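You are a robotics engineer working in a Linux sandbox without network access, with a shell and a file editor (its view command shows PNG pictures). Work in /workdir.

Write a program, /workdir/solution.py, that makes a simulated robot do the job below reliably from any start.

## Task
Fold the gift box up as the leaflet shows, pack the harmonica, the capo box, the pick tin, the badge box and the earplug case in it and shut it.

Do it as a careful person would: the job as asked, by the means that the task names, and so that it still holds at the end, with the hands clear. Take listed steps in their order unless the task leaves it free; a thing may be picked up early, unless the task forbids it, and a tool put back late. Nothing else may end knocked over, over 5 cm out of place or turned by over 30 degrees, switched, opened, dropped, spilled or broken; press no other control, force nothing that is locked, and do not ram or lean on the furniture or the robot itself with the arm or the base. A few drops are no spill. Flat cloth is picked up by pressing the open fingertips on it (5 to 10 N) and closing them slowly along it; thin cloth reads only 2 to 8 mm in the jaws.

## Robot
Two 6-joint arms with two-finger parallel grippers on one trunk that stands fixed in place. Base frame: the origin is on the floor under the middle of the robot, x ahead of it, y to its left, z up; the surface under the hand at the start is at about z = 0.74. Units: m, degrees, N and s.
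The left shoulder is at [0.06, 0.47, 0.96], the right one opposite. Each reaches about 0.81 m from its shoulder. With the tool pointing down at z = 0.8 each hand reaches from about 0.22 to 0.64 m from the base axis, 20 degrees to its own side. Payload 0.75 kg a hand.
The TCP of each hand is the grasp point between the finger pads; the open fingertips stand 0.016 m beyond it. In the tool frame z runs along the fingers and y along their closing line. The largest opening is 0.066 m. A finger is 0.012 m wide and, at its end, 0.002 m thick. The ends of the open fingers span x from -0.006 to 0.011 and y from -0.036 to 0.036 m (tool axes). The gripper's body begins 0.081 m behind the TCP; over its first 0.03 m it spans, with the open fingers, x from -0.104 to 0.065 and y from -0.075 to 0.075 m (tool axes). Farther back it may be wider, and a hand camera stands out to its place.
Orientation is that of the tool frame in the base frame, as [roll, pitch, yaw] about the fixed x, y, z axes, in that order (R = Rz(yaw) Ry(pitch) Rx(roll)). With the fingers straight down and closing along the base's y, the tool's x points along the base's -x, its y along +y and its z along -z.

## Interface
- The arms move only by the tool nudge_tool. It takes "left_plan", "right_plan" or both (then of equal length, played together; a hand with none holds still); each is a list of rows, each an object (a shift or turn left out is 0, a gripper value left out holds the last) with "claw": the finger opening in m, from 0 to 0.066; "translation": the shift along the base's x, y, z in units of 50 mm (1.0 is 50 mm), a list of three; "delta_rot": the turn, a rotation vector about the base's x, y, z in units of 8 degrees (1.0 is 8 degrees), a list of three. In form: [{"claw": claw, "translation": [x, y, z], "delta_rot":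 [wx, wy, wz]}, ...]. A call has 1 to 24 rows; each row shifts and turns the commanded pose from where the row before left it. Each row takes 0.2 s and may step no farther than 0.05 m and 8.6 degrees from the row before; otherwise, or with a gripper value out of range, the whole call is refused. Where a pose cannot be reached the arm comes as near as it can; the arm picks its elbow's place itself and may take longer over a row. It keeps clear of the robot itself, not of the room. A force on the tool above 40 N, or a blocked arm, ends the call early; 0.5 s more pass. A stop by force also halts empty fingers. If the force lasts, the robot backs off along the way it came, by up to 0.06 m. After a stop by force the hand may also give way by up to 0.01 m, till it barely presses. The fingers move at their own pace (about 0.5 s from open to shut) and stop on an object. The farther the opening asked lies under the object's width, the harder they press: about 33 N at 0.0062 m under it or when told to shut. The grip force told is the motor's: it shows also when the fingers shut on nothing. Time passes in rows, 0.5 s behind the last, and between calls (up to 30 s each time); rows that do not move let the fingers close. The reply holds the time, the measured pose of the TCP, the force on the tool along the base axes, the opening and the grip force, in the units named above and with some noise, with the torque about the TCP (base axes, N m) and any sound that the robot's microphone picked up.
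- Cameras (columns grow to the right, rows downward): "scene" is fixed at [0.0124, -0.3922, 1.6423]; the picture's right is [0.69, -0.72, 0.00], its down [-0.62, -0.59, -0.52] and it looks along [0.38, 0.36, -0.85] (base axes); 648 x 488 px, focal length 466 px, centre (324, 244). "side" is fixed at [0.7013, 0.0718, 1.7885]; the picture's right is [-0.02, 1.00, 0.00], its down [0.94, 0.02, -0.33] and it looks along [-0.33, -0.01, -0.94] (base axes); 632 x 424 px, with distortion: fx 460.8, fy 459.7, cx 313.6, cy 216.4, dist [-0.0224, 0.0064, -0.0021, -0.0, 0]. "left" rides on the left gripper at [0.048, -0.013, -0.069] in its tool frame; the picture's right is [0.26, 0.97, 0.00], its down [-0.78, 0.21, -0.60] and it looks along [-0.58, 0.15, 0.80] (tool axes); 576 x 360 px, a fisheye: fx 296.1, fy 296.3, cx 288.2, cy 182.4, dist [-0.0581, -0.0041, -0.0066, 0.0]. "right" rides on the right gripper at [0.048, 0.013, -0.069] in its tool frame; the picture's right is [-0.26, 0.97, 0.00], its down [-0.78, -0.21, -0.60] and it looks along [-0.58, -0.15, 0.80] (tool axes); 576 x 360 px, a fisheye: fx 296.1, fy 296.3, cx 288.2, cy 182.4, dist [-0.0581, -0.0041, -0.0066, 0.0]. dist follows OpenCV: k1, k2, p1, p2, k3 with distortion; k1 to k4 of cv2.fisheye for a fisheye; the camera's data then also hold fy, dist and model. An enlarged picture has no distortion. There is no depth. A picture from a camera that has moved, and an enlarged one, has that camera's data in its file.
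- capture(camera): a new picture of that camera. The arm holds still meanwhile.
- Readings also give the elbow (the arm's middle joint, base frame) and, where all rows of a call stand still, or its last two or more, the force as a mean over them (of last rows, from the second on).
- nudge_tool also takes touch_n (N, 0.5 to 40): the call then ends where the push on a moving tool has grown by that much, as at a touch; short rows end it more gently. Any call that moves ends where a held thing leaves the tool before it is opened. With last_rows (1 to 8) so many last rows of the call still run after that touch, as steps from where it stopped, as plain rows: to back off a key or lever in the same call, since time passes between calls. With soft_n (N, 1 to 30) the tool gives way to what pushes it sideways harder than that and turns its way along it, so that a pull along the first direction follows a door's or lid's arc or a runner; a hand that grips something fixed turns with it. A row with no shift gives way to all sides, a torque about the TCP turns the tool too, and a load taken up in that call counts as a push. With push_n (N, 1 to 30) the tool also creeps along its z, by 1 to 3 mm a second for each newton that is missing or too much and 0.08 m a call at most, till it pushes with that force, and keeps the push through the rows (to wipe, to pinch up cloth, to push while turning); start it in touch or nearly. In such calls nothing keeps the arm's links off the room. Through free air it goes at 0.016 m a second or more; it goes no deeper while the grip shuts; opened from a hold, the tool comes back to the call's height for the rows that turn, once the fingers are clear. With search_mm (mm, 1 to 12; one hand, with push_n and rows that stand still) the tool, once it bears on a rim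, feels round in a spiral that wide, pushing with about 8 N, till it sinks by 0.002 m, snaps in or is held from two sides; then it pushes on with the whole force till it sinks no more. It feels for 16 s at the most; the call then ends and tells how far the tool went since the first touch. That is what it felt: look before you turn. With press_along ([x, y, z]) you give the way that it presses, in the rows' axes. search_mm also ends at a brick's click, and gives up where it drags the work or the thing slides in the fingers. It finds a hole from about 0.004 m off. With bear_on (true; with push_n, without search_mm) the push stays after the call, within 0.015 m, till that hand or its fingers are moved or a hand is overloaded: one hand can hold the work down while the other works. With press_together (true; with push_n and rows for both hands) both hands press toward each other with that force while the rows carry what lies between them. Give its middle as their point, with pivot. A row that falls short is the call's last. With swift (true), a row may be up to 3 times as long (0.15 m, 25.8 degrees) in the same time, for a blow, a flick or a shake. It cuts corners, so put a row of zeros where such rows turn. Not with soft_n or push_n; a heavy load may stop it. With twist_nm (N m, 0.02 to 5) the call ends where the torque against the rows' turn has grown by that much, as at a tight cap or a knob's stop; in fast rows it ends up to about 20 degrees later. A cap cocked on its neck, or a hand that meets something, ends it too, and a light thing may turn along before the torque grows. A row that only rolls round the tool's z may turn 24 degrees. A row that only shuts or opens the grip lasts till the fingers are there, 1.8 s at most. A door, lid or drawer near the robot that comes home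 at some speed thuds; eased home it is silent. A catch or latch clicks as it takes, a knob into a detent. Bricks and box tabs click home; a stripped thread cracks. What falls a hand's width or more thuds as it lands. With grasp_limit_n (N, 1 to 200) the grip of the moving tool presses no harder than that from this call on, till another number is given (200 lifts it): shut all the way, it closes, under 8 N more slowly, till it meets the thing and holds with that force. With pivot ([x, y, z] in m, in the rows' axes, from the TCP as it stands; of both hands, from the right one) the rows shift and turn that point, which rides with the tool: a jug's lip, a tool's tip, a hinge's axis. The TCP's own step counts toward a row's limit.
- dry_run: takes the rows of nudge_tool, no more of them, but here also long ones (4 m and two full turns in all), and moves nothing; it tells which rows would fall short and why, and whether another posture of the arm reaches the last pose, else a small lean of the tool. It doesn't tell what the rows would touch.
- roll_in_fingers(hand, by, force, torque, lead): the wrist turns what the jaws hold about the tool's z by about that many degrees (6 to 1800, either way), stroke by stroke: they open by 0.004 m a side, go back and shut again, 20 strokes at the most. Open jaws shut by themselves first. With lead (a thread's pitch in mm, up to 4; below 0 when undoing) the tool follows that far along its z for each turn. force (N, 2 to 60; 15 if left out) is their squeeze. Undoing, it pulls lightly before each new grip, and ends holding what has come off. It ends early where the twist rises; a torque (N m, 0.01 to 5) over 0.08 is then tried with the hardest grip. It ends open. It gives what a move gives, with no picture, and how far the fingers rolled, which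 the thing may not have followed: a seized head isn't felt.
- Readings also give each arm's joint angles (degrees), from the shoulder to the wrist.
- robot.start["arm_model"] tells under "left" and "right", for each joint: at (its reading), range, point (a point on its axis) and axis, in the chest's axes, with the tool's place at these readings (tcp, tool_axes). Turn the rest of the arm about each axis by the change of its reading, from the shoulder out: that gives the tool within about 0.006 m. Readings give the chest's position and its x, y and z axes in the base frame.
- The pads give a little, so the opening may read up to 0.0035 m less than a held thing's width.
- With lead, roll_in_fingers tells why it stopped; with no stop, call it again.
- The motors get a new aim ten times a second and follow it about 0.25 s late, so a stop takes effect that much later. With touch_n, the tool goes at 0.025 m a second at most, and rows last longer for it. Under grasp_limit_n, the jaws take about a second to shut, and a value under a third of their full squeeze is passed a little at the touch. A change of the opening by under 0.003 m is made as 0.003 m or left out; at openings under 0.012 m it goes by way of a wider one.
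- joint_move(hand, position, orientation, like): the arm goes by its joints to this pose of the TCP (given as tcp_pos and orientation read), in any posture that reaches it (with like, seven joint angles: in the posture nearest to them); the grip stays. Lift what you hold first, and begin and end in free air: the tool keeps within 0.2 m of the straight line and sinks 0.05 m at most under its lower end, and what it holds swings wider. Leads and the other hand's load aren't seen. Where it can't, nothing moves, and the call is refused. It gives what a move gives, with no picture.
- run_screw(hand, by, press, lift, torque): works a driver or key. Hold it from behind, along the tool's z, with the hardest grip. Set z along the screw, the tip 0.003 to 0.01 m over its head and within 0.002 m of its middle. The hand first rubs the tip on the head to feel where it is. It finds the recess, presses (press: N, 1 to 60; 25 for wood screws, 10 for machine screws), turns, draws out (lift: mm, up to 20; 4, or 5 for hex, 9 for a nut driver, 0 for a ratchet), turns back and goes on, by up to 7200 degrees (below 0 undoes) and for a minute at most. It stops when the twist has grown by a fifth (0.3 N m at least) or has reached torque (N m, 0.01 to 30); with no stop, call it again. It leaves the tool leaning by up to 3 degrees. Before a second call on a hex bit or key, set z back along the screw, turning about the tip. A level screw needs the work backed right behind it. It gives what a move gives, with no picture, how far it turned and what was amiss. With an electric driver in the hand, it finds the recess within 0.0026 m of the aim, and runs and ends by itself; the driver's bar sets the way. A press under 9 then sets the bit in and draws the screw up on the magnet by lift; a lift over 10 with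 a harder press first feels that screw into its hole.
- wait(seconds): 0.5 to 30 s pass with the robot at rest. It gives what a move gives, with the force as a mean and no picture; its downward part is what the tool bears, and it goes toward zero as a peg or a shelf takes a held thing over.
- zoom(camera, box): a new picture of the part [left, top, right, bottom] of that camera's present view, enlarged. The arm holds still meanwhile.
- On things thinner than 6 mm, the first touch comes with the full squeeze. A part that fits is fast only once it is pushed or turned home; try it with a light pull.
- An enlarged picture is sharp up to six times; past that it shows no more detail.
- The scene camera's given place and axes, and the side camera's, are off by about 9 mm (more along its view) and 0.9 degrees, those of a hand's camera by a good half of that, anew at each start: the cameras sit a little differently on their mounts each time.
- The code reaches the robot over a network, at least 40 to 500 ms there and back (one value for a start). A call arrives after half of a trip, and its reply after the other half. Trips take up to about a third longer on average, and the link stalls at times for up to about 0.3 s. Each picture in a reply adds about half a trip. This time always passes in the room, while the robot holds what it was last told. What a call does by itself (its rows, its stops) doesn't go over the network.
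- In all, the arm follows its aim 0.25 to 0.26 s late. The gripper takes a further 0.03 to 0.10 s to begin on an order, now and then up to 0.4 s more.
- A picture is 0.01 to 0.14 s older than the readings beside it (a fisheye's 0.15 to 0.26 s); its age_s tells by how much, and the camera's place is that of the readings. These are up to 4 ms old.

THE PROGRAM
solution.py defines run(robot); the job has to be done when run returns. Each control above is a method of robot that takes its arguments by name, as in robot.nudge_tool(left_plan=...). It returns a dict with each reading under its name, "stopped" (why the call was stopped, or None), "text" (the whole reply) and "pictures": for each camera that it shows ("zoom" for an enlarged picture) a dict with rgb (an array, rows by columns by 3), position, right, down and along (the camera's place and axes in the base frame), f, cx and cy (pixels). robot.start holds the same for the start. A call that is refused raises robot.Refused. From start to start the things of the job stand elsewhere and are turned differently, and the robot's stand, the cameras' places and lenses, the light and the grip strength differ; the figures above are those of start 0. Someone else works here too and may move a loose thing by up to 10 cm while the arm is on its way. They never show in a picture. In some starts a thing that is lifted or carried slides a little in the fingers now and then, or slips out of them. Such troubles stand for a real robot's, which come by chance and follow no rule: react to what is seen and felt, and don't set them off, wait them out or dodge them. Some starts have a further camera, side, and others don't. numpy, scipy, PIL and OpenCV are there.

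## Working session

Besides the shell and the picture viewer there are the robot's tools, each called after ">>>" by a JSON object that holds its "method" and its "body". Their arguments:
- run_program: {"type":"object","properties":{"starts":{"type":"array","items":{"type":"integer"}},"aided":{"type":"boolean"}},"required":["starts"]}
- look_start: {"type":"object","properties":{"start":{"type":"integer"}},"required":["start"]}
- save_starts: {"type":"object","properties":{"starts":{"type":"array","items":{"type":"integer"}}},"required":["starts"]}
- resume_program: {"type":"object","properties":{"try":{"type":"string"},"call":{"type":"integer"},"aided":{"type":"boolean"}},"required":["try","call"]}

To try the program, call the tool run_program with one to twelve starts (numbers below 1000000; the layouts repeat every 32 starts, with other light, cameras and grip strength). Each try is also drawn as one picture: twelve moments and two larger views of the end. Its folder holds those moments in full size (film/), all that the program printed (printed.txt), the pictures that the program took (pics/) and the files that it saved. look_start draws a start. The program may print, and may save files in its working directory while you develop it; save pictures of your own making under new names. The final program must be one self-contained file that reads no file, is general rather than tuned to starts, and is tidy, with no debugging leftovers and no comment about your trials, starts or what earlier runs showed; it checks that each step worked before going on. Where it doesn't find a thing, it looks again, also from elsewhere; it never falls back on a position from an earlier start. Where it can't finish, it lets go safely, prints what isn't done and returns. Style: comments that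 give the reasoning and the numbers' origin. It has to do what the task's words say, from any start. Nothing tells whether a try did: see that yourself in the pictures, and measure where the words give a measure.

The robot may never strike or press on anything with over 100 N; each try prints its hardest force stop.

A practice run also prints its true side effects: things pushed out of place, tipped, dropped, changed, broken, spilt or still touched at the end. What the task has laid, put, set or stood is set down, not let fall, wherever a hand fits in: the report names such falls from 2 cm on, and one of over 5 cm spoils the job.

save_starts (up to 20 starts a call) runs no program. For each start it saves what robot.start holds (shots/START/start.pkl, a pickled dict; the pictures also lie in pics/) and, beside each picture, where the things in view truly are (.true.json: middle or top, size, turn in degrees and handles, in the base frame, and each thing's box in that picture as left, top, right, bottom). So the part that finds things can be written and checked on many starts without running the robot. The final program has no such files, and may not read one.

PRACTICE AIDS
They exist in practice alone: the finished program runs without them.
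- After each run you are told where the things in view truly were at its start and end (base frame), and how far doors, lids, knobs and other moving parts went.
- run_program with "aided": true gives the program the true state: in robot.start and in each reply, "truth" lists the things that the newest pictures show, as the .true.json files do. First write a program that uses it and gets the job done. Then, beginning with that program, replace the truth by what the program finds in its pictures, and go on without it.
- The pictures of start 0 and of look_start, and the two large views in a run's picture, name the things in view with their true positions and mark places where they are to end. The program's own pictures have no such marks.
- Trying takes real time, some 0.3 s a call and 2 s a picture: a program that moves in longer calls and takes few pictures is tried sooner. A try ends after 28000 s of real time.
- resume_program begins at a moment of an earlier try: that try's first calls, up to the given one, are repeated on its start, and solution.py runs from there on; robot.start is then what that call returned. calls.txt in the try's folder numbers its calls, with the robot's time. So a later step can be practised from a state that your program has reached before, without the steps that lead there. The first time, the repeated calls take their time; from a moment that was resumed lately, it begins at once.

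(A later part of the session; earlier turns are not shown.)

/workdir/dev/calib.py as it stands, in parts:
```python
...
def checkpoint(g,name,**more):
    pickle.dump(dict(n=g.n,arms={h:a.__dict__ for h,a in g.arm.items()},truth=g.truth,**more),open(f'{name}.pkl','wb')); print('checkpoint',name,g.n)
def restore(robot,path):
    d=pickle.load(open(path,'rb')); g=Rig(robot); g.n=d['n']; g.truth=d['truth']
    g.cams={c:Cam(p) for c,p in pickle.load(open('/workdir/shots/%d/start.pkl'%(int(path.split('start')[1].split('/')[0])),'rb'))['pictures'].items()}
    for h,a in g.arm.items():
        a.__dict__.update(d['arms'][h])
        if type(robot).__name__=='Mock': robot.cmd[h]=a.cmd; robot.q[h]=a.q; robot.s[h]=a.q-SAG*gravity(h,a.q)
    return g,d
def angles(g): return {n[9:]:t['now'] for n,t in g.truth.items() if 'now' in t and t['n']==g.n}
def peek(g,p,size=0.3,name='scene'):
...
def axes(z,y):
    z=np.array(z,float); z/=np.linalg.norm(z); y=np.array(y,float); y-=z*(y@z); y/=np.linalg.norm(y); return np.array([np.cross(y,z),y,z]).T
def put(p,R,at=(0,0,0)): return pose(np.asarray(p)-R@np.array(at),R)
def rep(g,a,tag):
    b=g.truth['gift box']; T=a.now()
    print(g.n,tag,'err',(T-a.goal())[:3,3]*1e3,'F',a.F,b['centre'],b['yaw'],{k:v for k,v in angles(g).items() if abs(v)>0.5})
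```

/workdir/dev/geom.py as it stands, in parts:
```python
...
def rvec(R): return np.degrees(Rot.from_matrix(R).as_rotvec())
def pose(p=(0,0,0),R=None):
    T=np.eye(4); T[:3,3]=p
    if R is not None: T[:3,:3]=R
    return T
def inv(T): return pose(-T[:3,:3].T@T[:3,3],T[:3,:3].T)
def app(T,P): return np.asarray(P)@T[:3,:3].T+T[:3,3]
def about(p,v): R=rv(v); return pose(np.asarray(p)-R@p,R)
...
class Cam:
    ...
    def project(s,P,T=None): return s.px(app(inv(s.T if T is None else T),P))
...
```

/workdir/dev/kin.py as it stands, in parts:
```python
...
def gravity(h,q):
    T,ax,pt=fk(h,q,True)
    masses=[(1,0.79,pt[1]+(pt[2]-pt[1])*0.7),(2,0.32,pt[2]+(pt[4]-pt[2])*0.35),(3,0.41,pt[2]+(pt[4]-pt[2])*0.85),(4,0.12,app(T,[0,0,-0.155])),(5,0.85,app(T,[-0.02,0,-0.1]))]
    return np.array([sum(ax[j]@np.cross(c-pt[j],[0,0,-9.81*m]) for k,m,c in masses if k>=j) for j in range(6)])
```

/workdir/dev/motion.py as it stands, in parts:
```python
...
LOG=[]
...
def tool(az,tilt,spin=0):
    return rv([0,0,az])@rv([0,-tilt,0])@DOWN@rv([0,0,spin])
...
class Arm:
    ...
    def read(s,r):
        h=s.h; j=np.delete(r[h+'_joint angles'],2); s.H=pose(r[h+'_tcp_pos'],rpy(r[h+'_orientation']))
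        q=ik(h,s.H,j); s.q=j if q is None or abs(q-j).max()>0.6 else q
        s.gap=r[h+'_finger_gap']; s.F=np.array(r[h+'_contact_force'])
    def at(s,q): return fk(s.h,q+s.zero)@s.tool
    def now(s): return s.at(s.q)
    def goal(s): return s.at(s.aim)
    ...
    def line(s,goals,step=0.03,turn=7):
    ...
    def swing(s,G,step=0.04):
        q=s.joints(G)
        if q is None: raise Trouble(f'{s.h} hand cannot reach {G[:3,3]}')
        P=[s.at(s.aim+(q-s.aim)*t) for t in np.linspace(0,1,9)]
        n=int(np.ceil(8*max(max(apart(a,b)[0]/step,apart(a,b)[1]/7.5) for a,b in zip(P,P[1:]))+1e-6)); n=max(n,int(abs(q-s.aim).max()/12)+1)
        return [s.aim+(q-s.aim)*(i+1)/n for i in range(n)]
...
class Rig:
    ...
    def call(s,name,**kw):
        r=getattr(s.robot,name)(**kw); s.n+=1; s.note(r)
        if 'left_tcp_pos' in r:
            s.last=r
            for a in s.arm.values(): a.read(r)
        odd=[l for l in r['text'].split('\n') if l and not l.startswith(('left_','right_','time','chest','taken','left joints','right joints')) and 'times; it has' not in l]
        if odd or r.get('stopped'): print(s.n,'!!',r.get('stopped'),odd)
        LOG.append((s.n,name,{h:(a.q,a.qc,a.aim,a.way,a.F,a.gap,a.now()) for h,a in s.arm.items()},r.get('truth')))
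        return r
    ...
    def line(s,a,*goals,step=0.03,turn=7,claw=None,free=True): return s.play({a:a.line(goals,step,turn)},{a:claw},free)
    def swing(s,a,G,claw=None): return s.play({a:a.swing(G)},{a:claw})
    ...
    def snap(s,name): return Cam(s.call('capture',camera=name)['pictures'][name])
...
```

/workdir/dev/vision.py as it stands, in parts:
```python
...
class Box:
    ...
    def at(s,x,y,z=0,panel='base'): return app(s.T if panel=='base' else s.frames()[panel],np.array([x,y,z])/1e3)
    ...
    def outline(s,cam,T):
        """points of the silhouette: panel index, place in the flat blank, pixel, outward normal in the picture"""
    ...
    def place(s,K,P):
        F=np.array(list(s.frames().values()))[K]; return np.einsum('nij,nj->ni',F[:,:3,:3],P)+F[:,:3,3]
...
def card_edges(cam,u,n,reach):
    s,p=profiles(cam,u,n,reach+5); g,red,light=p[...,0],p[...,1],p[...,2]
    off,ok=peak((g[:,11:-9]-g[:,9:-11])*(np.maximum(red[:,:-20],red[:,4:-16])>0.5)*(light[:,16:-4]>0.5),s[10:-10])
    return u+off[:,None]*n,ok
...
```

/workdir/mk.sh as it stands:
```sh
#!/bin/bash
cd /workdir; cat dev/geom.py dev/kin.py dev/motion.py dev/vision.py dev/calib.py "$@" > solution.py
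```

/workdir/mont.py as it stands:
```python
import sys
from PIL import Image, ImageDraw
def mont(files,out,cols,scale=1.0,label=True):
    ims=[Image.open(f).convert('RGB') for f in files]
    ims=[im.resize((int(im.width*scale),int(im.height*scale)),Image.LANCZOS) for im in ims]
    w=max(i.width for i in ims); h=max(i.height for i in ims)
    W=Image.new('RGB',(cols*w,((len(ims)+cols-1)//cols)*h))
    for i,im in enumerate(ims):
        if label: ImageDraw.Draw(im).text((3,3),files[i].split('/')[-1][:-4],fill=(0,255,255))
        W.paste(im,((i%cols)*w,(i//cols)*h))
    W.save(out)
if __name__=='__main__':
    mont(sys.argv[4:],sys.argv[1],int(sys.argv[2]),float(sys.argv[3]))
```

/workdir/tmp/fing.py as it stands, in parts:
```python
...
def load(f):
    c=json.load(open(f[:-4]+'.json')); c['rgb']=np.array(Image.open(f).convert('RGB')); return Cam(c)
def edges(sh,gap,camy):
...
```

View /workdir/runs/011_start23/film.png

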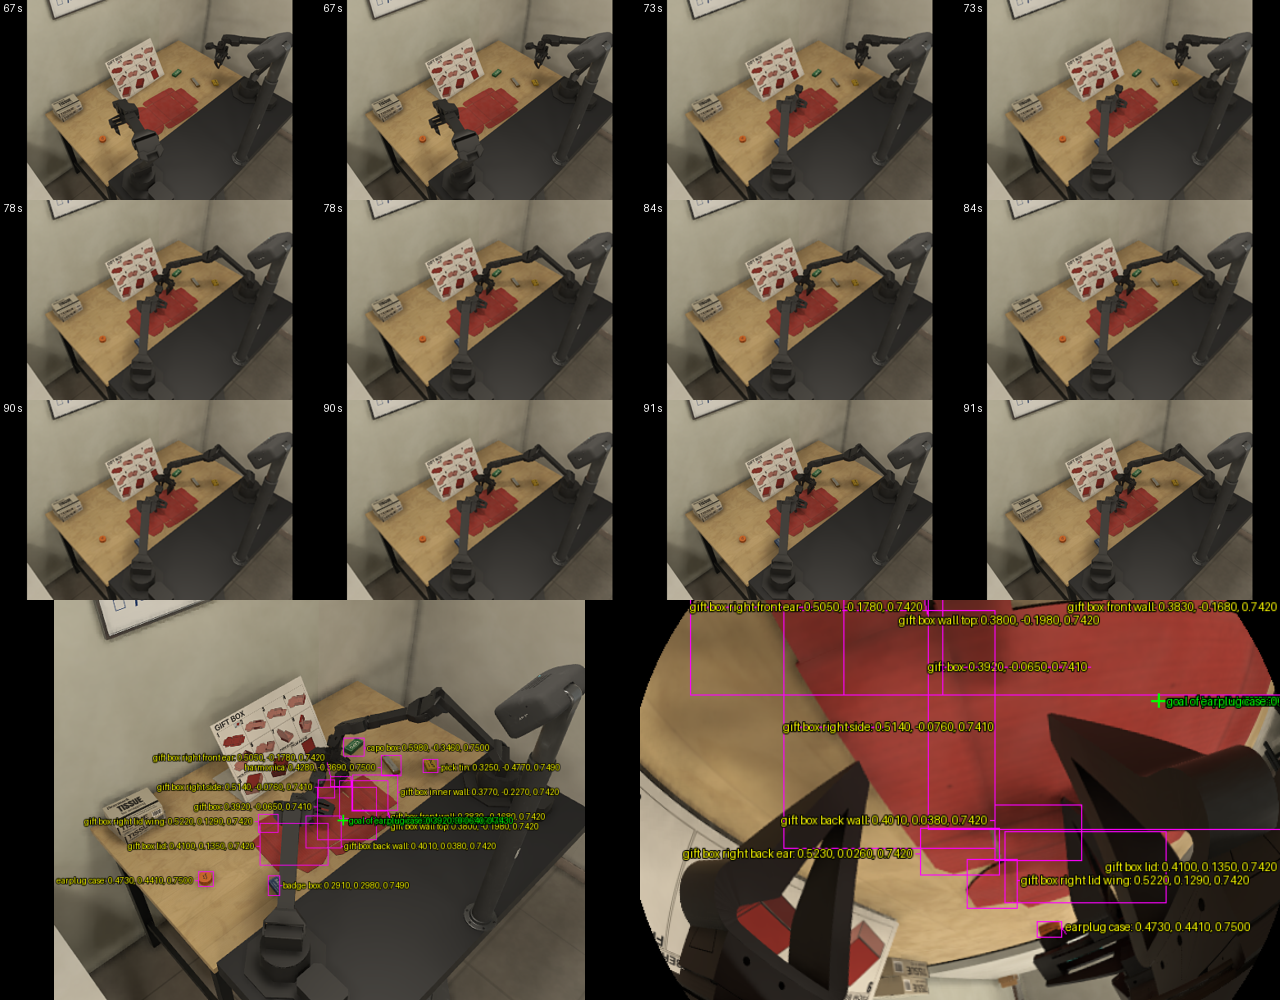

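```bash
cd /workdir; ls runs/011_start23 runs/011_start23/pics | head -60; cat runs/011_start23/calls.txt | tail -26 | cut -c1-200
```

```text
runs/011_start23:
c.pkl
calls.txt
film
film.png
log.pkl
pics
printed.txt
solution.py

runs/011_start23/pics:
071_right.json
071_right.png
072_zoom.json
072_zoom.png
076_right.json
076_right.png
077_left.json
077_left.png
082_right.json
082_right.png
083_left.json
083_left.png
084_zoom.json
084_zoom.png
45 66.9 s nudge_tool
46 68.6 s wait
47 71.8 s nudge_tool
48 72.8 s nudge_tool
49 74.2 s nudge_tool
50 77.2 s nudge_tool
51 78.2 s nudge_tool
52 79.0 s nudge_tool
53 79.9 s nudge_tool
54 80.7 s nudge_tool
55 81.5 s nudge_tool
56 82.7 s nudge_tool
57 84.1 s nudge_tool
58 84.2 s capture
59 84.4 s zoom
60 85.5 s nudge_tool
61 86.2 s nudge_tool
62 87.3 s nudge_tool
63 87.4 s capture
64 87.5 s capture
65 88.5 s nudge_tool
66 89.5 s nudge_tool
67 90.8 s nudge_tool
68 90.9 s capture
69 91.0 s capture
70 91.1 s zoom
```

```bash
cd /workdir; P=runs/011_start23/pics; python3 mont.py tmp/m.png 2 1.0 $P/071_right.png $P/072_zoom.png $P/076_right.png $P/077_left.png
```

```text
(no output)
```

View /workdir/tmp/m.png

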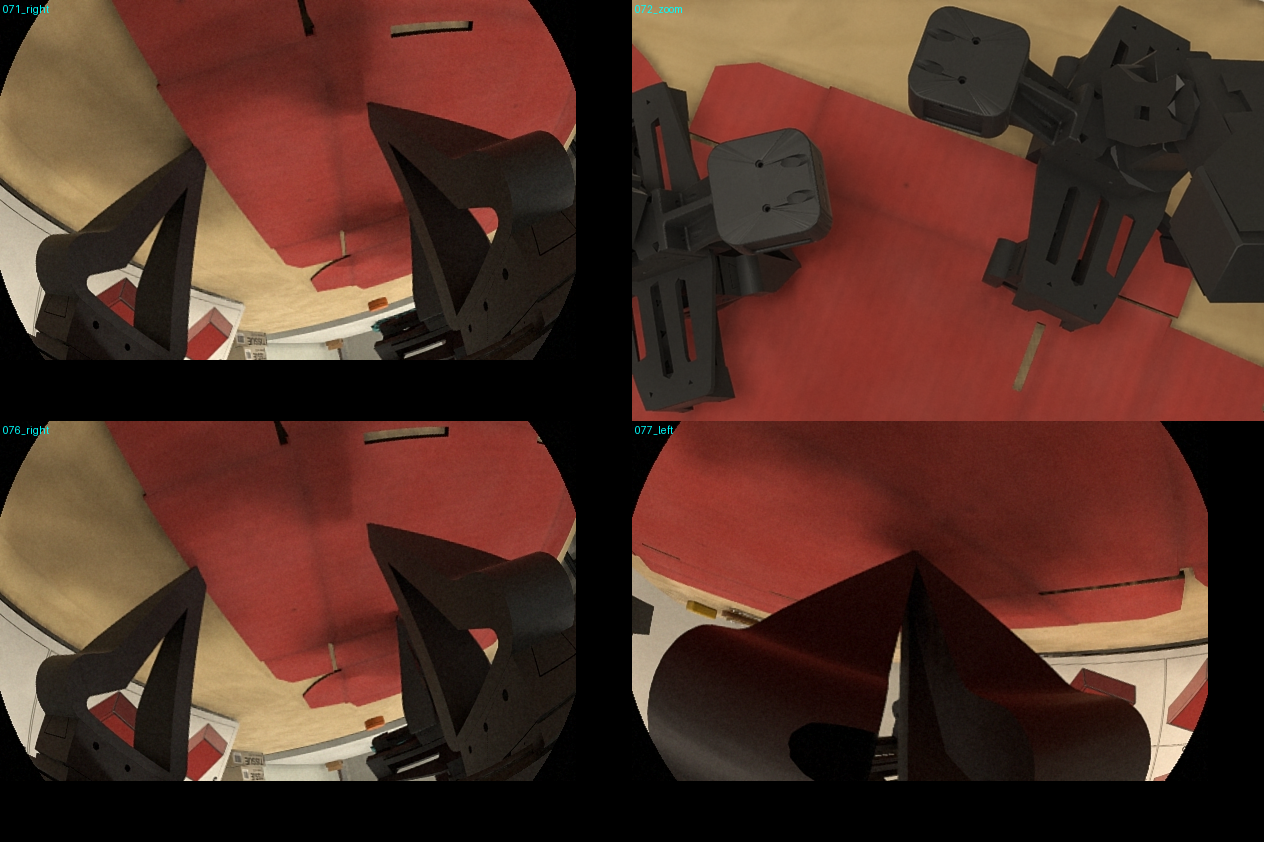

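```bash
cd /workdir; python3 - <<'E'
import pickle,numpy as np
np.set_printoptions(precision=2,suppress=True,linewidth=200)
L=pickle.load(open('runs/011_start23/log.pkl','rb'))
for n,name,arms,truth in L:
    q,qc,aim,way,F,gap,T=arms['right']
    print(n,name,'q-aim',q-aim,'q-qc',q-qc,'way',way,T[:3,3]*1e3,[ (t['name'][9:],t['now']) for t in truth if 'now' in t and 'right side' in t['name']] if truth else None, len(truth or []))
print([t for t in L[-1][3] if 'right side' in t['name']])
E
```

```text
47 nudge_tool q-aim [-0.34 -0.12  0.4  -0.2  -0.18 -0.29] q-qc [-0.17  1.46  0.29 -0.12 -0.46 -0.03] way [-1. -1.  1. -1.  1. -1.] [ 270.46 -412.21  979.52] [('right side', 0.0)] 16
48 nudge_tool q-aim [-0.35 -0.1   0.38 -0.2  -0.09 -0.3 ] q-qc [-0.17  1.49  0.27 -0.12 -0.36 -0.04] way [-1. -1.  1. -1.  1. -1.] [ 270.24 -412.32  979.53] [('right side', 0.0)] 16
49 nudge_tool q-aim [-0.45 -0.14  0.43 -0.1  -0.1  -0.42] q-qc [-0.27  1.45  0.32 -0.02 -0.37 -0.16] way [-1. -1.  1. -1.  1. -1.] [ 270.01 -412.41  979.41] [('right side', 0.0)] 16
50 nudge_tool q-aim [ 0.18 -0.25  0.05 -0.08 -0.07  0.28] q-qc [-0.07  0.6   1.   -0.76 -0.01  0.52] way [ 1.  1. -1.  1. -1. -1.] [ 510.72 -117.4   804.91] [('right side', 0.0)] 16
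51 nudge_tool q-aim [ 0.19 -0.42  0.56  0.15 -0.33 -0.25] q-qc [-0.03  0.38  0.44 -0.52 -0.29  0.03] way [ 1.  1.  1.  1. -1. -1.] [ 507.47 -117.27  752.33] [('right side', 0.0)] 16
52 nudge_tool q-aim [ 0.22  0.26 -0.16 -0.01  0.02  0.28] q-qc [ 0.39  0.64  0.8  -0.4  -0.36 -0.14] way [-1.  1. -1. -1.  1.  1.] [ 507.68 -117.09  749.03] [('right side', 0.0)] 16
53 nudge_tool q-aim [-0.12  0.23 -0.12 -0.08  0.41  0.21] q-qc [ 0.27  3.06 -0.13 -0.46  0.03  0.46] way [-1. -1.  1. -1.  1. -1.] [ 508.31 -120.49  748.94] [('right side', 0.0)] 16
54 nudge_tool q-aim [ 0.02  0.04  0.06  0.26  0.19 -0.25] q-qc [-0.18  3.1  -0.06 -0.38  0.19  0.21] way [ 1. -1.  1.  1. -1. -1.] [ 507.62 -118.36  750.31] [('right side', 0.0)] 16
55 nudge_tool q-aim [ 0.19  0.07 -0.57 -0.28  0.11  0.5 ] q-qc [-0.01  3.13  0.39 -0.66  0.3   0.07] way [ 1. -1. -1. -1. -1.  1.] [ 510.48 -116.63  752.62] [('right side', 0.0)] 16
56 nudge_tool q-aim [ 0.25 -0.69 -0.58 -0.31 -0.6   0.37] q-qc [ 0.05  0.27  0.38 -0.93 -0.41  0.62] way [ 1.    1.   -1.    0.86 -1.   -1.  ] [ 515.12 -113.75  750.31] [('right side', 0.0)] 16
57 nudge_tool q-aim [-0.23 -0.   -0.69 -0.3  -0.3   0.42] q-qc [-0.43  3.04 -0.71 -0.93 -0.11  0.67] way [ 1. -1.  1.  1. -1. -1.] [ 505.5  -118.04  744.95] [('right side', 0.0)] 16
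58 capture q-aim [-0.23 -0.   -0.69 -0.3  -0.3   0.42] q-qc [-0.43  3.04 -0.71 -0.93 -0.11  0.67] way [ 1. -1.  1.  1. -1. -1.] [ 505.5  -118.04  744.95] [('right side', 0.0)] 16
59 zoom q-aim [-0.23 -0.   -0.69 -0.3  -0.3   0.42] q-qc [-0.43  3.04 -0.71 -0.93 -0.11  0.67] way [ 1. -1.  1.  1. -1. -1.] [ 505.5  -118.04  744.95] [('right side', 0.0)] 16
60 nudge_tool q-aim [ 0.22  0.11 -0.41 -0.21 -0.19  0.41] q-qc [ 0.06  3.15 -0.03 -0.69 -0.38 -0.01] way [ 0.77 -1.    0.19 -0.2   1.    1.  ] [ 500.85 -115.59  747.65] [('right side', -0.0)] 16
61 nudge_tool q-aim [ 0.24  0.22 -0.5  -0.14 -0.23  0.86] q-qc [ 0.07  3.26 -0.47 -0.56 -0.42  0.44] way [ 0.88 -1.    0.91 -0.67  1.    1.  ] [ 500.65 -115.08  749.75] [('right side', 0.0)] 16
62 nudge_tool q-aim [ 0.23  0.11 -0.28 -0.18 -0.2   0.86] q-qc [ 0.04  3.14 -0.29 -0.56 -0.39  0.44] way [ 1. -1.  1. -1.  1.  1.] [ 499.39 -115.73  753.16] [('right side', 0.0)] 16
63 capture q-aim [ 0.23  0.11 -0.28 -0.18 -0.2   0.86] q-qc [ 0.04  3.14 -0.29 -0.56 -0.39  0.44] way [ 1. -1.  1. -1.  1.  1.] [ 499.39 -115.73  753.16] [('right side', 0.0)] 16
64 capture q-aim [ 0.23  0.11 -0.28 -0.18 -0.2   0.86] q-qc [ 0.04  3.14 -0.29 -0.56 -0.39  0.44] way [ 1. -1.  1. -1.  1.  1.] [ 499.39 -115.73  753.16] [('right side', 0.0)] 16
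65 nudge_tool q-aim [ 0.18  0.31 -0.53 -0.09 -0.11  0.59] q-qc [-0.02  3.35 -0.54 -0.47 -0.3   0.17] way [ 1. -1.  1. -1.  1.  1.] [ 499.03 -115.53  756.74] [('right side', 0.0)] 16
66 nudge_tool q-aim [ 0.19  0.21 -0.5  -0.1  -0.2   0.45] q-qc [-0.    3.23 -0.52 -0.48 -0.39  0.03] way [ 1. -1.  1. -1.  1.  1.] [ 498.15 -115.1   761.85] [('right side', 0.0)] 16
67 nudge_tool q-aim [ 0.18  0.23 -0.52 -0.1  -0.22  0.45] q-qc [-0.02  3.25 -0.54 -0.49 -0.4   0.03] way [ 1. -1.  1. -1.  1.  1.] [ 494.67 -114.9   769.57] [('right side', 0.0)] 16
68 capture q-aim [ 0.18  0.23 -0.52 -0.1  -0.22  0.45] q-qc [-0.02  3.25 -0.54 -0.49 -0.4   0.03] way [ 1. -1.  1. -1.  1.  1.] [ 494.67 -114.9   769.57] [('right side', 0.0)] 16
69 capture q-aim [ 0.18  0.23 -0.52 -0.1  -0.22  0.45] q-qc [-0.02  3.25 -0.54 -0.49 -0.4   0.03] way [ 1. -1.  1. -1.  1.  1.] [ 494.67 -114.9   769.57] [('right side', 0.0)] 16
70 zoom q-aim [ 0.18  0.23 -0.52 -0.1  -0.22  0.45] q-qc [-0.02  3.25 -0.54 -0.49 -0.4   0.03] way [ 1. -1.  1. -1.  1.  1.] [ 494.67 -114.9   769.57] [('right side', 0.0)] 16
[{'name': 'gift box right side', 'centre': [0.514, -0.076, 0.741], 'moves': 'turns', 'axis': [-0.09, -1.0, 0.0], 'pivot': [0.488, -0.074, 0.741], 'now': 0.0, 'shut_open': [90.0, 0.0]}]
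```

```bash
cd /workdir; ls runs; ls runs/*/*.pkl; cat > tmp/fit.py <<'E'
import pickle,glob,numpy as np
exec(open('dev/geom.py').read()+open('dev/kin.py').read())
np.set_printoptions(precision=3,suppress=True,linewidth=200)
for f in sorted(glob.glob('runs/*/log.pkl')):
    L=pickle.load(open(f,'rb'))
    try: L[0][2]['left'][3]
    except Exception as e: print(f,'old'); continue
    print(f,len(L))
    for h in ('left','right'):
        rows=[];prev=None
        for e in L:
            q,qc,aim,way=e[2][h][:4]
            if prev is not None and e[1]=='nudge_tool' and abs(qc-prev).max()>0.5: rows.append((q,qc,way,gravity(h,q),qc-prev))
            prev=qc
        if len(rows)<7: continue
        for j in range(6):
            X=np.array([[1,g[j],-w[j],-w[j]*abs(g[j])] for q,qc,w,g,d in rows if abs(w[j])>.99]); y=np.array([q[j]-qc[j] for q,qc,w,g,d in rows if abs(w[j])>.99])
            c=np.linalg.solve(X.T@X+np.diag([1e-3,1e-2,1e-3,1e-2]),X.T@y); print(h,j,len(y),c,'rms',round((y-X@c).std(),2),'g',X[:,1].min().round(1),X[:,1].max().round(1))
E
python3 tmp/fit.py
```

```text
003_start9
004_start14
005_start23
006_start14
007_start14
008_start23
009_start23
010_start23
011_start23
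runs/004_start14/log.pkl
runs/005_start23/log.pkl
runs/006_start14/log.pkl
runs/007_start14/log.pkl
runs/008_start23/cal.pkl
runs/008_start23/log.pkl
runs/009_start23/log.pkl
runs/011_start23/c.pkl
runs/011_start23/log.pkl
runs/004_start14/log.pkl old
runs/005_start23/log.pkl old
runs/006_start14/log.pkl 1
runs/007_start14/log.pkl 92
right 0 62 [0.093 0.    0.178 0.   ] rms 0.09 g 0.0 0.0
right 1 63 [-0.021  0.211  1.394 -0.015] rms 0.18 g 6.7 8.6
right 2 63 [-1.609  0.431  0.424  0.018] rms 0.26 g 3.7 4.5
right 3 61 [-0.171  0.576  0.202 -0.017] rms 0.21 g -0.7 0.0
right 4 62 [0.137 0.497 0.088 0.448] rms 0.3 g -0.4 0.5
right 5 62 [ 0.138 -0.685  0.259  0.035] rms 0.29 g -0.1 0.2
runs/008_start23/log.pkl 76
left 0 14 [0.279 0.    0.069 0.   ] rms 0.28 g 0.0 0.0
left 1 14 [0.465 0.143 0.635 0.049] rms 0.23 g 2.7 9.0
left 2 13 [-3.433  0.968 -0.527  0.283] rms 0.15 g 3.2 4.3
left 3 8 [-0.247  0.549 -0.021  2.262] rms 0.46 g -0.3 0.3
left 4 14 [-0.28   1.139  0.209  0.052] rms 0.32 g 0.0 0.3
left 5 11 [ 0.196 -5.892  0.366  3.899] rms 0.38 g -0.1 0.1
right 0 14 [0.052 0.    0.131 0.   ] rms 0.17 g 0.0 0.0
right 1 14 [ 0.349  0.138  1.017 -0.007] rms 0.25 g 2.7 8.8
right 2 13 [-2.387  0.681 -1.62   0.553] rms 0.21 g 3.3 4.3
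right 3 8 [-0.08   0.818  0.171  0.489] rms 0.27 g -0.3 0.3
right 4 14 [-0.368  1.861  0.08   0.118] rms 0.23 g 0.0 0.3
right 5 11 [ 0.007 -5.025  0.298  2.962] rms 0.26 g -0.1 0.1
runs/009_start23/log.pkl 2
runs/011_start23/log.pkl 24
right 0 11 [0.125 0.    0.203 0.   ] rms 0.13 g 0.0 0.0
right 1 12 [ 4.315 -0.248  1.547 -0.021] rms 0.11 g 9.9 10.2
right 2 11 [-6.091  1.569  0.668 -0.065] rms 0.31 g 3.9 4.2
right 3 10 [-0.642 -0.176  0.178 -0.245] rms 0.15 g -0.4 -0.4
right 4 12 [-0.07  -1.12   0.143 -0.177] rms 0.2 g 0.1 0.1
right 5 12 [ 0.224 -0.158  0.2   -0.13 ] rms 0.17 g 0.0 0.0
```

```bash
cd /workdir; python3 - <<'E'
s=open('dev/motion.py').read()
s=s.replace("s.F=np.array(r[h+'_contact_force'])","s.F=np.array(r[h+'_contact_force']); s.M=np.array(r.get(h+'_torque',[0,0,0]))")
s=s.replace("a.F,a.gap,a.now())","a.F,a.gap,a.now(),a.M,r.get('time'))")
open('dev/motion.py','w').write(s)
s=open('dev/vision.py').read()
s+='''
def refit(box,views,names=(),reaches=(24,12,6,3),sd=(6,6,2),sda=15):
    """views: (cam, its pose). Moves the blank on the table and turns the named creases till its outline lies on the pictures' edges."""
    def moved(x): return Box(pose([x[0]/1e3,x[1]/1e3,0])@about(box.T[:3,3],[0,0,x[2]])@box.T,{**box.ang,**{n:box.ang[n]+d for n,d in zip(names,x[3:])}})
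    x=np.zeros(3+len(names)); prior=np.r_[sd,[sda]*len(names)]
    for reach in reaches:
        b=moved(x); seen=[]
        for cam,T in views:
            K,P,u,n=b.outline(cam,T)
            if len(K):
                m,ok=card_edges(cam,u,n,reach); seen.append((cam,T,K[ok],P[ok],m[ok],n[ok]))
        def res(x):
            b=moved(x); return np.concatenate([((cam.project(b.place(K,P),T)-m)*n).sum(1)/max(reach/6,0.7) for cam,T,K,P,m,n in seen]+[x/prior])
        r=least_squares(res,x,loss='cauchy',xtol=1e-4,diff_step=None); x=r.x
    e=abs(r.fun[:-len(x)])
    return moved(x),x,np.sqrt(np.diag(np.linalg.inv(r.jac.T@r.jac))),int((e<2).sum()),len(e)
'''
open('dev/vision.py','w').write(s)
s=open('dev/calib.py').read()
s+='''
def view(g,a):
    cam=g.snap(a.h); return cam,a.now()@a.mount
def relocate(g,box,*arms,names=()):
    b,x,sd,good,n=refit(box,[view(g,a) for a in arms],names); print(g.n,'relocate',x,sd,good,n,b.T[:2,3]*1e3,rvec(b.T[:3,:3])[2].round(2))
    if good>25: box.T=b.T; box.ang=b.ang
'''
s=s.replace("""    print(g.n,tag,'err',(T-a.goal())[:3,3]*1e3,'F',a.F,b['centre'],b['yaw'],{k:v for k,v in angles(g).items() if abs(v)>0.5})""",
"""    print(g.n,tag,'err',((T-a.goal())[:3,3]*1e3).round(1),b['centre'],b['yaw'],' '.join(f'{k}:{v:.0f}' for k,v in angles(g).items() if abs(v)>0.5))""")
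s=s.replace("return {n[9:]:t['now'] for","return {n[9:].replace('right ','+').replace('left ','-'):t['now'] for")
open('dev/calib.py','w').write(s)
E
cat > dev/e6.py <<'E'
def run(robot):
    g,d=restore(robot,'/workdir/runs/008_start23/cal.pkl'); L,R=g.L,g.R; box=Box(d['T']); B=box.T[:3,:3]
    try:
        p=box.at(20,55,3); Rl=tool(-65,38,0)
        g.swing(L,pose(p+[0,0,0.05],Rl),claw=0); g.line(L,pose(p+[0,0,0.008],Rl)); g.line(L,pose(p+[0,0,-0.014],Rl),step=0.005,free=False); rep(g,L,'hold')
        Rr=B@axes([-0.15,0.25,-1],[-1,0,0]); at=(0,-0.033,0)
        def W(r,a): return put(box.at(96.5+r*np.cos(np.radians(a)),-25,1.5+r*np.sin(np.radians(a))),Rr,at)
        g.swing(R,put(box.at(165,-25,40),Rr,at)); g.call('wait',seconds=0.5); relocate(g,box,R)
        def where(tag):
            f=app(inv(box.T),app(R.now(),at))*1e3; rep(g,R,f'{tag} finger {f.round(1)} r {np.hypot(f[0]-96.5,f[2]-1.5):.1f} a {np.degrees(np.arctan2(f[2]-1.5,f[0]-96.5)):.0f}')
        g.line(R,put(box.at(160,-25,8),Rr,at)); where('above')
        g.line(R,put(box.at(160,-25,-4),Rr,at),step=0.004,free=False); where('table')
        for x in (152,146,140): g.line(R,put(box.at(x,-25,-3),Rr,at),step=0.003,free=False); where('edge')
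        for a in (0,3,6,10,15,20,30,45):
            g.line(R,W(43,a),step=0.002,free=False); where(a)
        g.snap('right')
        checkpoint(g,'c',T=box.T)
    finally: pickle.dump(LOG,open('log.pkl','wb'))
E
./mk.sh dev/e6.py; python3 dev/mock.py 23 | tail -3
```

```text
65 45 finger [126.1 -24.7  32.5] r 42.9 a 46 err [-0.8  0.4  0.8] [0.388, -0.06, 0.741] -4.0 
checkpoint c 66
calls 20 time 22.599999999999994
```

>>> {"method": "resume_program", "body": {"try": "008_start23", "call": 46, "aided": true}}

```text
start 23: the program ran to its end; ended at 94 s after 20 calls; force stops 0; side effects: gift box is still touched; picture: runs/012_start23/film.png
truly, at the start (base frame, m): gift box middle [0.388, -0.06, 0.741], turned -4.0 degrees; harmonica middle [0.428, -0.369, 0.75], turned -20.0 degrees; gift box inside top [0.388, -0.059, 0.743], turned -4.0 degrees; capo box middle [0.598, -0.346, 0.75], turned 98.0 degrees; pick tin middle [0.325, -0.477, 0.749], turned 149.0 degrees; badge box middle [0.291, 0.298, 0.749], turned 172.0 degrees; earplug case middle [0.473, 0.441, 0.75], turned -24.0 degrees; gift box inner wall middle [0.375, -0.222, 0.741], turned to -0.0 degrees (shut 90.0, open 0.0); gift box wall top middle [0.378, -0.193, 0.741], turned to -0.0 degrees (shut 90.0, open 0.0); gift box front wall middle [0.38, -0.163, 0.741], turned to -0.0 degrees (shut 90.0, open 0.0); gift box right front ear middle [0.503, -0.172, 0.741], turned to -0.0 degrees (shut 90.0, open 0.0); gift box left front ear middle [0.257, -0.153, 0.741], turned to -0.0 degrees (shut 90.0, open 0.0); gift box left back ear middle [0.273, 0.051, 0.741], turned to 0.0 degrees (shut 90.0, open 0.0); gift box left lid wing middle [0.291, 0.152, 0.741],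 turned to 0.0 degrees (shut 90.0, open 0.0); gift box left side middle [0.265, -0.051, 0.741], turned to 0.0 degrees (shut 90.0, open 0.0); gift box back wall middle [0.395, 0.043, 0.741], turned to -0.0 degrees (shut 90.0, open 0.0)
truly, at the end (base frame, m): gift box middle [0.391, -0.067, 0.741], turned -6.0 degrees; harmonica middle [0.428, -0.369, 0.75], turned -20.0 degrees; gift box inside top [0.391, -0.065, 0.743], turned -6.0 degrees; capo box middle [0.598, -0.346, 0.75], turned 98.0 degrees; pick tin middle [0.325, -0.477, 0.749], turned 149.0 degrees; badge box middle [0.291, 0.298, 0.749], turned 172.0 degrees; earplug case middle [0.473, 0.441, 0.75], turned -24.0 degrees; gift box back wall middle [0.401, 0.036, 0.742], turned to 0.0 degrees (shut 90.0, open 0.0); gift box right side middle [0.513, -0.079, 0.741], turned to 0.0 degrees (shut 90.0, open 0.0); gift box right front ear middle [0.503, -0.181, 0.742], turned to 0.0 degrees (shut 90.0, open 0.0); gift box right back ear middle [0.523, 0.023, 0.742], turned to 0.0 degrees (shut 90.0, open 0.0); gift box front wall middle [0.381, -0.17, 0.742], turned to -0.0 degrees (shut 90.0, open 0.0); gift box lid middle [0.41, 0.133, 0.742], turned to -0.0 degrees (shut 90.0, open 0.0); gift box left back ear middle [0.278, 0.047, 0.742], turned to 0.0 degrees (shut 90.0, open 0.0); gift box left side middle [0.268, -0.055, 0.742], turned to 0.0 degrees (shut 90.0, open 0.0); gift box wall top middle [0.378, -0.199, 0.742], turned to 0.0 degrees (shut 90.0, open 0.0)
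truly, parts that move: gift box inner wall turns from 90 (shut) to 0 (open) degrees: -0 at the start, -0 to -0 on the way, -0 at the end; gift box wall top turns from 90 (shut) to 0 (open) degrees: -0 at the start, -0 to -0 on the way, 0 at the end; gift box front wall turns from 90 (shut) to 0 (open) degrees: -0 at the start, -0 to -0 on the way, -0 at the end; gift box right front ear turns from 90 (shut) to 0 (open) degrees: -0 at the start, -0 to -0 on the way, 0 at the end; gift box left front ear turns from 90 (shut) to 0 (open) degrees: -0 at the start, -0 to -0 on the way, -0 at the end; gift box left back ear turns from 90 (shut) to 0 (open) degrees: 0 at the start, 0 to 0 on the way, 0 at the end; gift box left lid wing turns from 90 (shut) to 0 (open) degrees: 0 at the start, 0 to 0 on the way, 0 at the end; gift box left side turns from 90 (shut) to 0 (open) degrees: 0 at the start, 0 to 0 on the way, 0 at the end
49 hold err [ 3.8 -8.2 17.7] [0.391, -0.065, 0.741] -4.0 
52 relocate [ 3.69 -9.78 -0.08] [0.07 0.34 0.04] 156 158 [393.42 -73.18] -4.37
53 above finger [159.  -23.6   8.3] r 62.9 a 6 err [-0.9  1.5  0.3] [0.392, -0.066, 0.741] -4.0 
54 table finger [160.2 -23.7   1.1] r 63.8 a -0 err [0.3 1.4 5. ] [0.392, -0.066, 0.741] -4.0 
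55 edge finger [156.  -24.1   1.2] r 59.5 a -0 err [4.  0.6 3.9] [0.392, -0.066, 0.741] -4.0 
56 edge finger [150.3 -24.5   1.4] r 53.8 a -0 err [4.3 0.2 4.1] [0.393, -0.066, 0.741] -4.0 
57 edge finger [148.1 -26.7   1.5] r 51.6 a -0 err [ 7.8 -2.2  3.9] [0.391, -0.066, 0.741] -5.0 
58 0 finger [146.8 -28.4   3.3] r 50.3 a 2 err [ 7.  -3.6  1.3] [0.391, -0.067, 0.741] -5.0 
59 3 finger [137.5 -24.2   4.6] r 41.1 a 4 err [-1.8  1.1  1. ] [0.39, -0.067, 0.741] -6.0 
60 6 finger [136.1 -24.6   4.7] r 39.8 a 5 err [-3.   0.8 -0.9] [0.39, -0.067, 0.741] -6.0 
61 10 finger [136.1 -24.4   5.1] r 39.8 a 5 err [-2.6  1.  -3.5] [0.391, -0.067, 0.741] -6.0 
62 15 finger [135.3 -24.9  10.2] r 39.7 a 13 err [-2.7  0.4 -2.1] [0.391, -0.067, 0.741] -6.0 
63 20 finger [135.  -24.5  13.2] r 40.2 a 17 err [-1.8  0.7 -2.7] [0.391, -0.067, 0.741] -6.0 
64 30 finger [132.8 -23.9  19.7] r 40.6 a 27 err [-0.9  1.3 -3.1] [0.391, -0.067, 0.741] -6.0 
65 45 finger [126.5 -23.4  29.1] r 40.8 a 43 err [-0.2  1.8 -2.6] [0.391, -0.067, 0.741] -6.0 
checkpoint c 66
```

```bash
cd /workdir; cat > dev/e7.py <<'E'
def run(robot):
    g,d=restore(robot,'/workdir/runs/008_start23/cal.pkl'); L,R=g.L,g.R; box=Box(d['T'])
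    try:
        p=box.at(30,0,3); Rl=tool(-55,35,0)
        g.swing(L,pose(p+[0,0,0.05],Rl),claw=0); g.line(L,pose(p+[0,0,0.008],Rl)); g.line(L,pose(p+[0,0,-0.018],Rl),step=0.005,free=False); rep(g,L,'hold')
        for name,z,y,at,claw,step in (('vert fast',[0.1,0,-1],[-1,0,0],(0,0.033,0),0.066,0.01),('pad',[-0.11,0,-1],[-1,0,0],(0,0.033,0),0.066,0.004),('outer',[0.5,0,-1],[-1,0,0],(0,-0.002,0),0,0.004)):
            Rr=box.T[:3,:3]@axes(z,y)
            def W(r,a): return put(box.at(-96.5-r*np.cos(np.radians(a)),0,1.5+r*np.sin(np.radians(a))),Rr,at)
            def where(tag):
                f=app(inv(box.T),app(R.now(),at))*1e3; rep(g,R,f'{tag} finger {f.round(1)} r {np.hypot(-f[0]-96.5,f[2]-1.5):.1f} a {np.degrees(np.arctan2(f[2]-1.5,-f[0]-96.5)):.0f} F {R.F.round(0)}')
            if name=='pad': continue
            g.swing(R,put(box.at(-160,0,70),Rr,at),claw=claw); g.call('wait',seconds=0.5); relocate(g,box,R,L)
            g.line(R,put(box.at(-160,0,8),Rr,at))
            g.line(R,put(box.at(-158,0,-4),Rr,at),step=0.004,free=False); where(name)
            for x in (146,136): g.line(R,put(box.at(-x,0,-3),Rr,at),step=0.003,free=False); where('edge')
            g.snap('right')
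            g.line(R,W(40,8),W(40,15),step=step,free=False); where(15)
            if angles(g).get('-side',0)>5:
                g.line(R,W(42,30),W(44,45),free=False); where(45); g.snap('right'); break
            g.line(R,put(box.at(-160,0,70),Rr,at))
        checkpoint(g,'c',T=box.T)
    finally: pickle.dump(LOG,open('log.pkl','wb'))
E
./mk.sh dev/e7.py; python3 dev/mock.py 23 | tail -3
```

```text
70 15 finger [-135.3    2.1   13.1] r 40.5 a 17 F [0 0 0] err [-0.   2.1  1.3] [0.388, -0.06, 0.741] -4.0 
checkpoint c 71
calls 25 time 26.70000000000001
```

>>> {"method": "resume_program", "body": {"try": "008_start23", "call": 46, "aided": true}}

```text
start 23: the program crashed; ended at 78 s after 4 calls; force stops 0; side effects: gift box is still touched; picture: runs/013_start23/film.png
truly, at the start (base frame, m): gift box middle [0.388, -0.06, 0.741], turned -4.0 degrees; harmonica middle [0.428, -0.369, 0.75], turned -20.0 degrees; gift box inside top [0.388, -0.059, 0.743], turned -4.0 degrees; capo box middle [0.598, -0.346, 0.75], turned 98.0 degrees; pick tin middle [0.325, -0.477, 0.749], turned 149.0 degrees; badge box middle [0.291, 0.298, 0.749], turned 172.0 degrees; earplug case middle [0.473, 0.441, 0.75], turned -24.0 degrees; gift box inner wall middle [0.375, -0.222, 0.741], turned to -0.0 degrees (shut 90.0, open 0.0); gift box wall top middle [0.378, -0.193, 0.741], turned to -0.0 degrees (shut 90.0, open 0.0); gift box front wall middle [0.38, -0.163, 0.741], turned to -0.0 degrees (shut 90.0, open 0.0); gift box right front ear middle [0.503, -0.172, 0.741], turned to -0.0 degrees (shut 90.0, open 0.0); gift box left front ear middle [0.257, -0.153, 0.741], turned to -0.0 degrees (shut 90.0, open 0.0); gift box left back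 ear middle [0.273, 0.051, 0.741], turned to 0.0 degrees (shut 90.0, open 0.0); gift box left lid wing middle [0.291, 0.152, 0.741], turned to 0.0 degrees (shut 90.0, open 0.0); gift box left side middle [0.265, -0.051, 0.741], turned to 0.0 degrees (shut 90.0, open 0.0); gift box back wall middle [0.395, 0.043, 0.741], turned to -0.0 degrees (shut 90.0, open 0.0)
truly, at the end (base frame, m): gift box middle [0.393, -0.067, 0.741], turned -4.0 degrees; harmonica middle [0.428, -0.369, 0.75], turned -20.0 degrees; gift box inside top [0.393, -0.065, 0.743], turned -4.0 degrees; capo box middle [0.598, -0.346, 0.75], turned 98.0 degrees; pick tin middle [0.325, -0.477, 0.749], turned 149.0 degrees; badge box middle [0.291, 0.298, 0.749], turned 172.0 degrees; earplug case middle [0.473, 0.441, 0.75], turned -24.0 degrees; gift box right side middle [0.516, -0.076, 0.741], turned to 0.0 degrees (shut 90.0, open 0.0); gift box back wall middle [0.401, 0.036, 0.741], turned to 0.0 degrees (shut 90.0, open 0.0); gift box front wall middle [0.386, -0.17, 0.741], turned to 0.0 degrees (shut 90.0, open 0.0); gift box left side middle [0.27, -0.058, 0.741], turned to 0.0 degrees (shut 90.0, open 0.0); gift box wall top middle [0.383, -0.2, 0.742], turned to -0.0 degrees (shut 90.0, open 0.0); gift box left front ear middle [0.263, -0.16, 0.741], turned to 0.0 degrees (shut 90.0, open 0.0); gift box right back ear middle [0.523, 0.026, 0.742], turned to 0.0 degrees (shut 90.0, open 0.0); gift box right front ear middle [0.508, -0.178, 0.742], turned to 0.0 degrees (shut 90.0, open 0.0); gift box left back ear middle [0.278, 0.044, 0.742], turned to 0.0 degrees (shut 90.0, open 0.0)
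truly, parts that move: gift box inner wall turns from 90 (shut) to 0 (open) degrees: -0 at the start, -0 to -0 on the way, -0 at the end; gift box wall top turns from 90 (shut) to 0 (open) degrees: -0 at the start, -0 to -0 on the way, -0 at the end; gift box front wall turns from 90 (shut) to 0 (open) degrees: -0 at the start, -0 to -0 on the way, 0 at the end; gift box right front ear turns from 90 (shut) to 0 (open) degrees: -0 at the start, -0 to -0 on the way, 0 at the end; gift box left front ear turns from 90 (shut) to 0 (open) degrees: -0 at the start, -0 to -0 on the way, 0 at the end; gift box left back ear turns from 90 (shut) to 0 (open) degrees: 0 at the start, 0 to 0 on the way, 0 at the end; gift box left lid wing turns from 90 (shut) to 0 (open) degrees: 0 at the start, 0 to 0 on the way, 0 at the end; gift box left side turns from 90 (shut) to 0 (open) degrees: 0 at the start, 0 to 0 on the way, 0 at the end
49 hold err [ 4.2 -9.5 21.1] [0.392, -0.067, 0.741] -4.0 
50 !! None ['right hand out of reach, approached as far as the arm can: row 12 (row 12: the arm would meet the other arm; short by 0.004 m and 0.0 degrees)', 'the left forearm leant on something, up to 12 N']
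Traceback (most recent call last):
  File "solution.py", line 376, in run
    g.swing(R,put(box.at(-160,0,70),Rr,at),claw=claw); g.call('wait',seconds=0.5); relocate(g,box,R,L)
    ~~~~~~~^^^^^^^^^^^^^^^^^^^^^^^^^^^^^^^^^^^^^^^^^^
  File "solution.py", line 180, in swing
    def swing(s,a,G,claw=None): return s.play({a:a.swing(G)},{a:claw})
                                       ~~~~~~^^^^^^^^^^^^^^^^^^^^^^^^^
  File "solution.py", line 175, in play
    if r['stopped'] or 'out of reach' in r['text']: raise Trouble(r['text'])
                                                    ^^^^^^^^^^^^^^^^^^^^^^^^
<run_path>.Trouble: time: 78.2
left_tcp_pos: [0.4194, -0.0674, 0.7598]
left_orientation: [178.9, 36.7, 124.3]
left_contact_force: [-10.4, 12.2, 16.3]
left_torque: [0.36, 0.15, -0.09]
left_finger_gap: 0.0
left_grasp_force: 18.9
left_joint angles: [56.7, 54.2, 0.0, 69.7, -5.2, 19.5, 5.7]
left_elbow: [0.2129, 0.237, 1.087]
right_tcp_pos: [0.28, -0.0792, 0.8538]
right_orientation: [-177.0, 0.9, -101.8]
right_contact_force: [-9.3, -25.2, 4.3]
right_torque: [1.59, 0.12, -0.09]
right_finger_gap: 0.066
right_grasp_force: 0.1
right_joint angles: [61.8, 25.6, 0.0, 94.7, -3.2, 58.1, -14.8]
right_elbow: [0.147, -0.3079, 1.2051]
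right hand out of reach, approached as far as the arm can: row 12 (row 12: the arm would meet the other arm; short by 0.004 m and 0.0 degrees)
right joints allow a turn about the tool's z of: [190.0, -160.0]
the left forearm leant on something, up to 12 N
chest position: [-0.0003, -0.0001, 0.9601]
chest axes: [[1.0, 0.0, 0.0003], [0.0, 1.0, 0.0], [-0.0003, 0.0, 1.0]]
```

```bash
cd /workdir; python3 - <<'E'
s=open('dev/e7.py').read()
s=s.replace("p=box.at(30,0,3); Rl=tool(-55,35,0)","p=box.at(60,0,3); Rl=tool(-52,35,0)")
s=s.replace("(('vert fast',[0.1,0,-1],[-1,0,0],(0,0.033,0),0.066,0.01),('pad',[-0.11,0,-1],[-1,0,0],(0,0.033,0),0.066,0.004),('outer',[0.5,0,-1],[-1,0,0],(0,-0.002,0),0,0.004))",
"(('vert fast',[0.1,0,-1],[1,0,0],(0,-0.033,0),0.066,0.01),('outer',[0.5,0,-1],[1,0,0],(0,0.002,0),0,0.004),('narrow',[0.4,0,-1],[0,1,0],(-0.005,0,0),0,0.004))")
s=s.replace("            if name=='pad': continue\n","")
s=s.replace("g.line(R,put(box.at(-160,0,8),Rr,at))","g.line(R,put(box.at(-160,0,8),Rr,at)); print(R.q)")
open('dev/e7.py','w').write(s)
E
./mk.sh dev/e7.py; python3 dev/mock.py 23 | grep -v edge | tail -13
```

```text
[ 65.61  35.86  95.63  -3.69  45.96 164.44]
55 vert fast finger [-158.8   -0.7   -3.1] r 62.5 a -4 F [0 0 0] err [-0.9 -0.7  0.8] [0.388, -0.06, 0.741] -4.0 
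59 15 finger [-135.5    0.9   12.7] r 40.5 a 16 F [0 0 0] err [-0.2  0.9  0.9] [0.388, -0.06, 0.741] -4.0 
66 relocate [  3.89 -17.09   6.4 ] [1.7  1.04 0.6 ] 14 18 [393.61 -80.5 ] 2.11
[  79.59   36.19  102.19  -35.21   45.08 -157.93]
68 outer finger [-158.1    0.5   -2.7] r 61.7 a -4 F [0 0 0] err [-0.   0.5  1.3] [0.388, -0.06, 0.741] -4.0 
72 15 finger [-135.3    2.2   13.1] r 40.5 a 17 F [0 0 0] err [-0.   2.2  1.3] [0.388, -0.06, 0.741] -4.0 
78 relocate [ 42.32  19.79 -24.86] [4.5  4.85 1.53] 17 26 [432.05 -43.61] -29.15
[ 77.28  36.03 100.13 -27.25  44.81 103.43]
80 narrow finger [-158.     0.4   -2.8] r 61.7 a -4 F [0 0 0] err [0.  0.4 1.1] [0.388, -0.06, 0.741] -4.0 
84 15 finger [-135.2    1.4   12.7] r 40.3 a 16 F [0 0 0] err [0.  1.4 0.9] [0.388, -0.06, 0.741] -4.0 
checkpoint c 85
calls 39 time 54.199999999999996
```

```bash
cd /workdir; sed -i "s/('outer',\[0.5,0,-1\],\[1,0,0\],(0,0.002,0),0,0.004),//" dev/e7.py; ./mk.sh dev/e7.py; python3 dev/mock.py 23 | tail -2
```

```text
checkpoint c 71
calls 25 time 29.300000000000008
```

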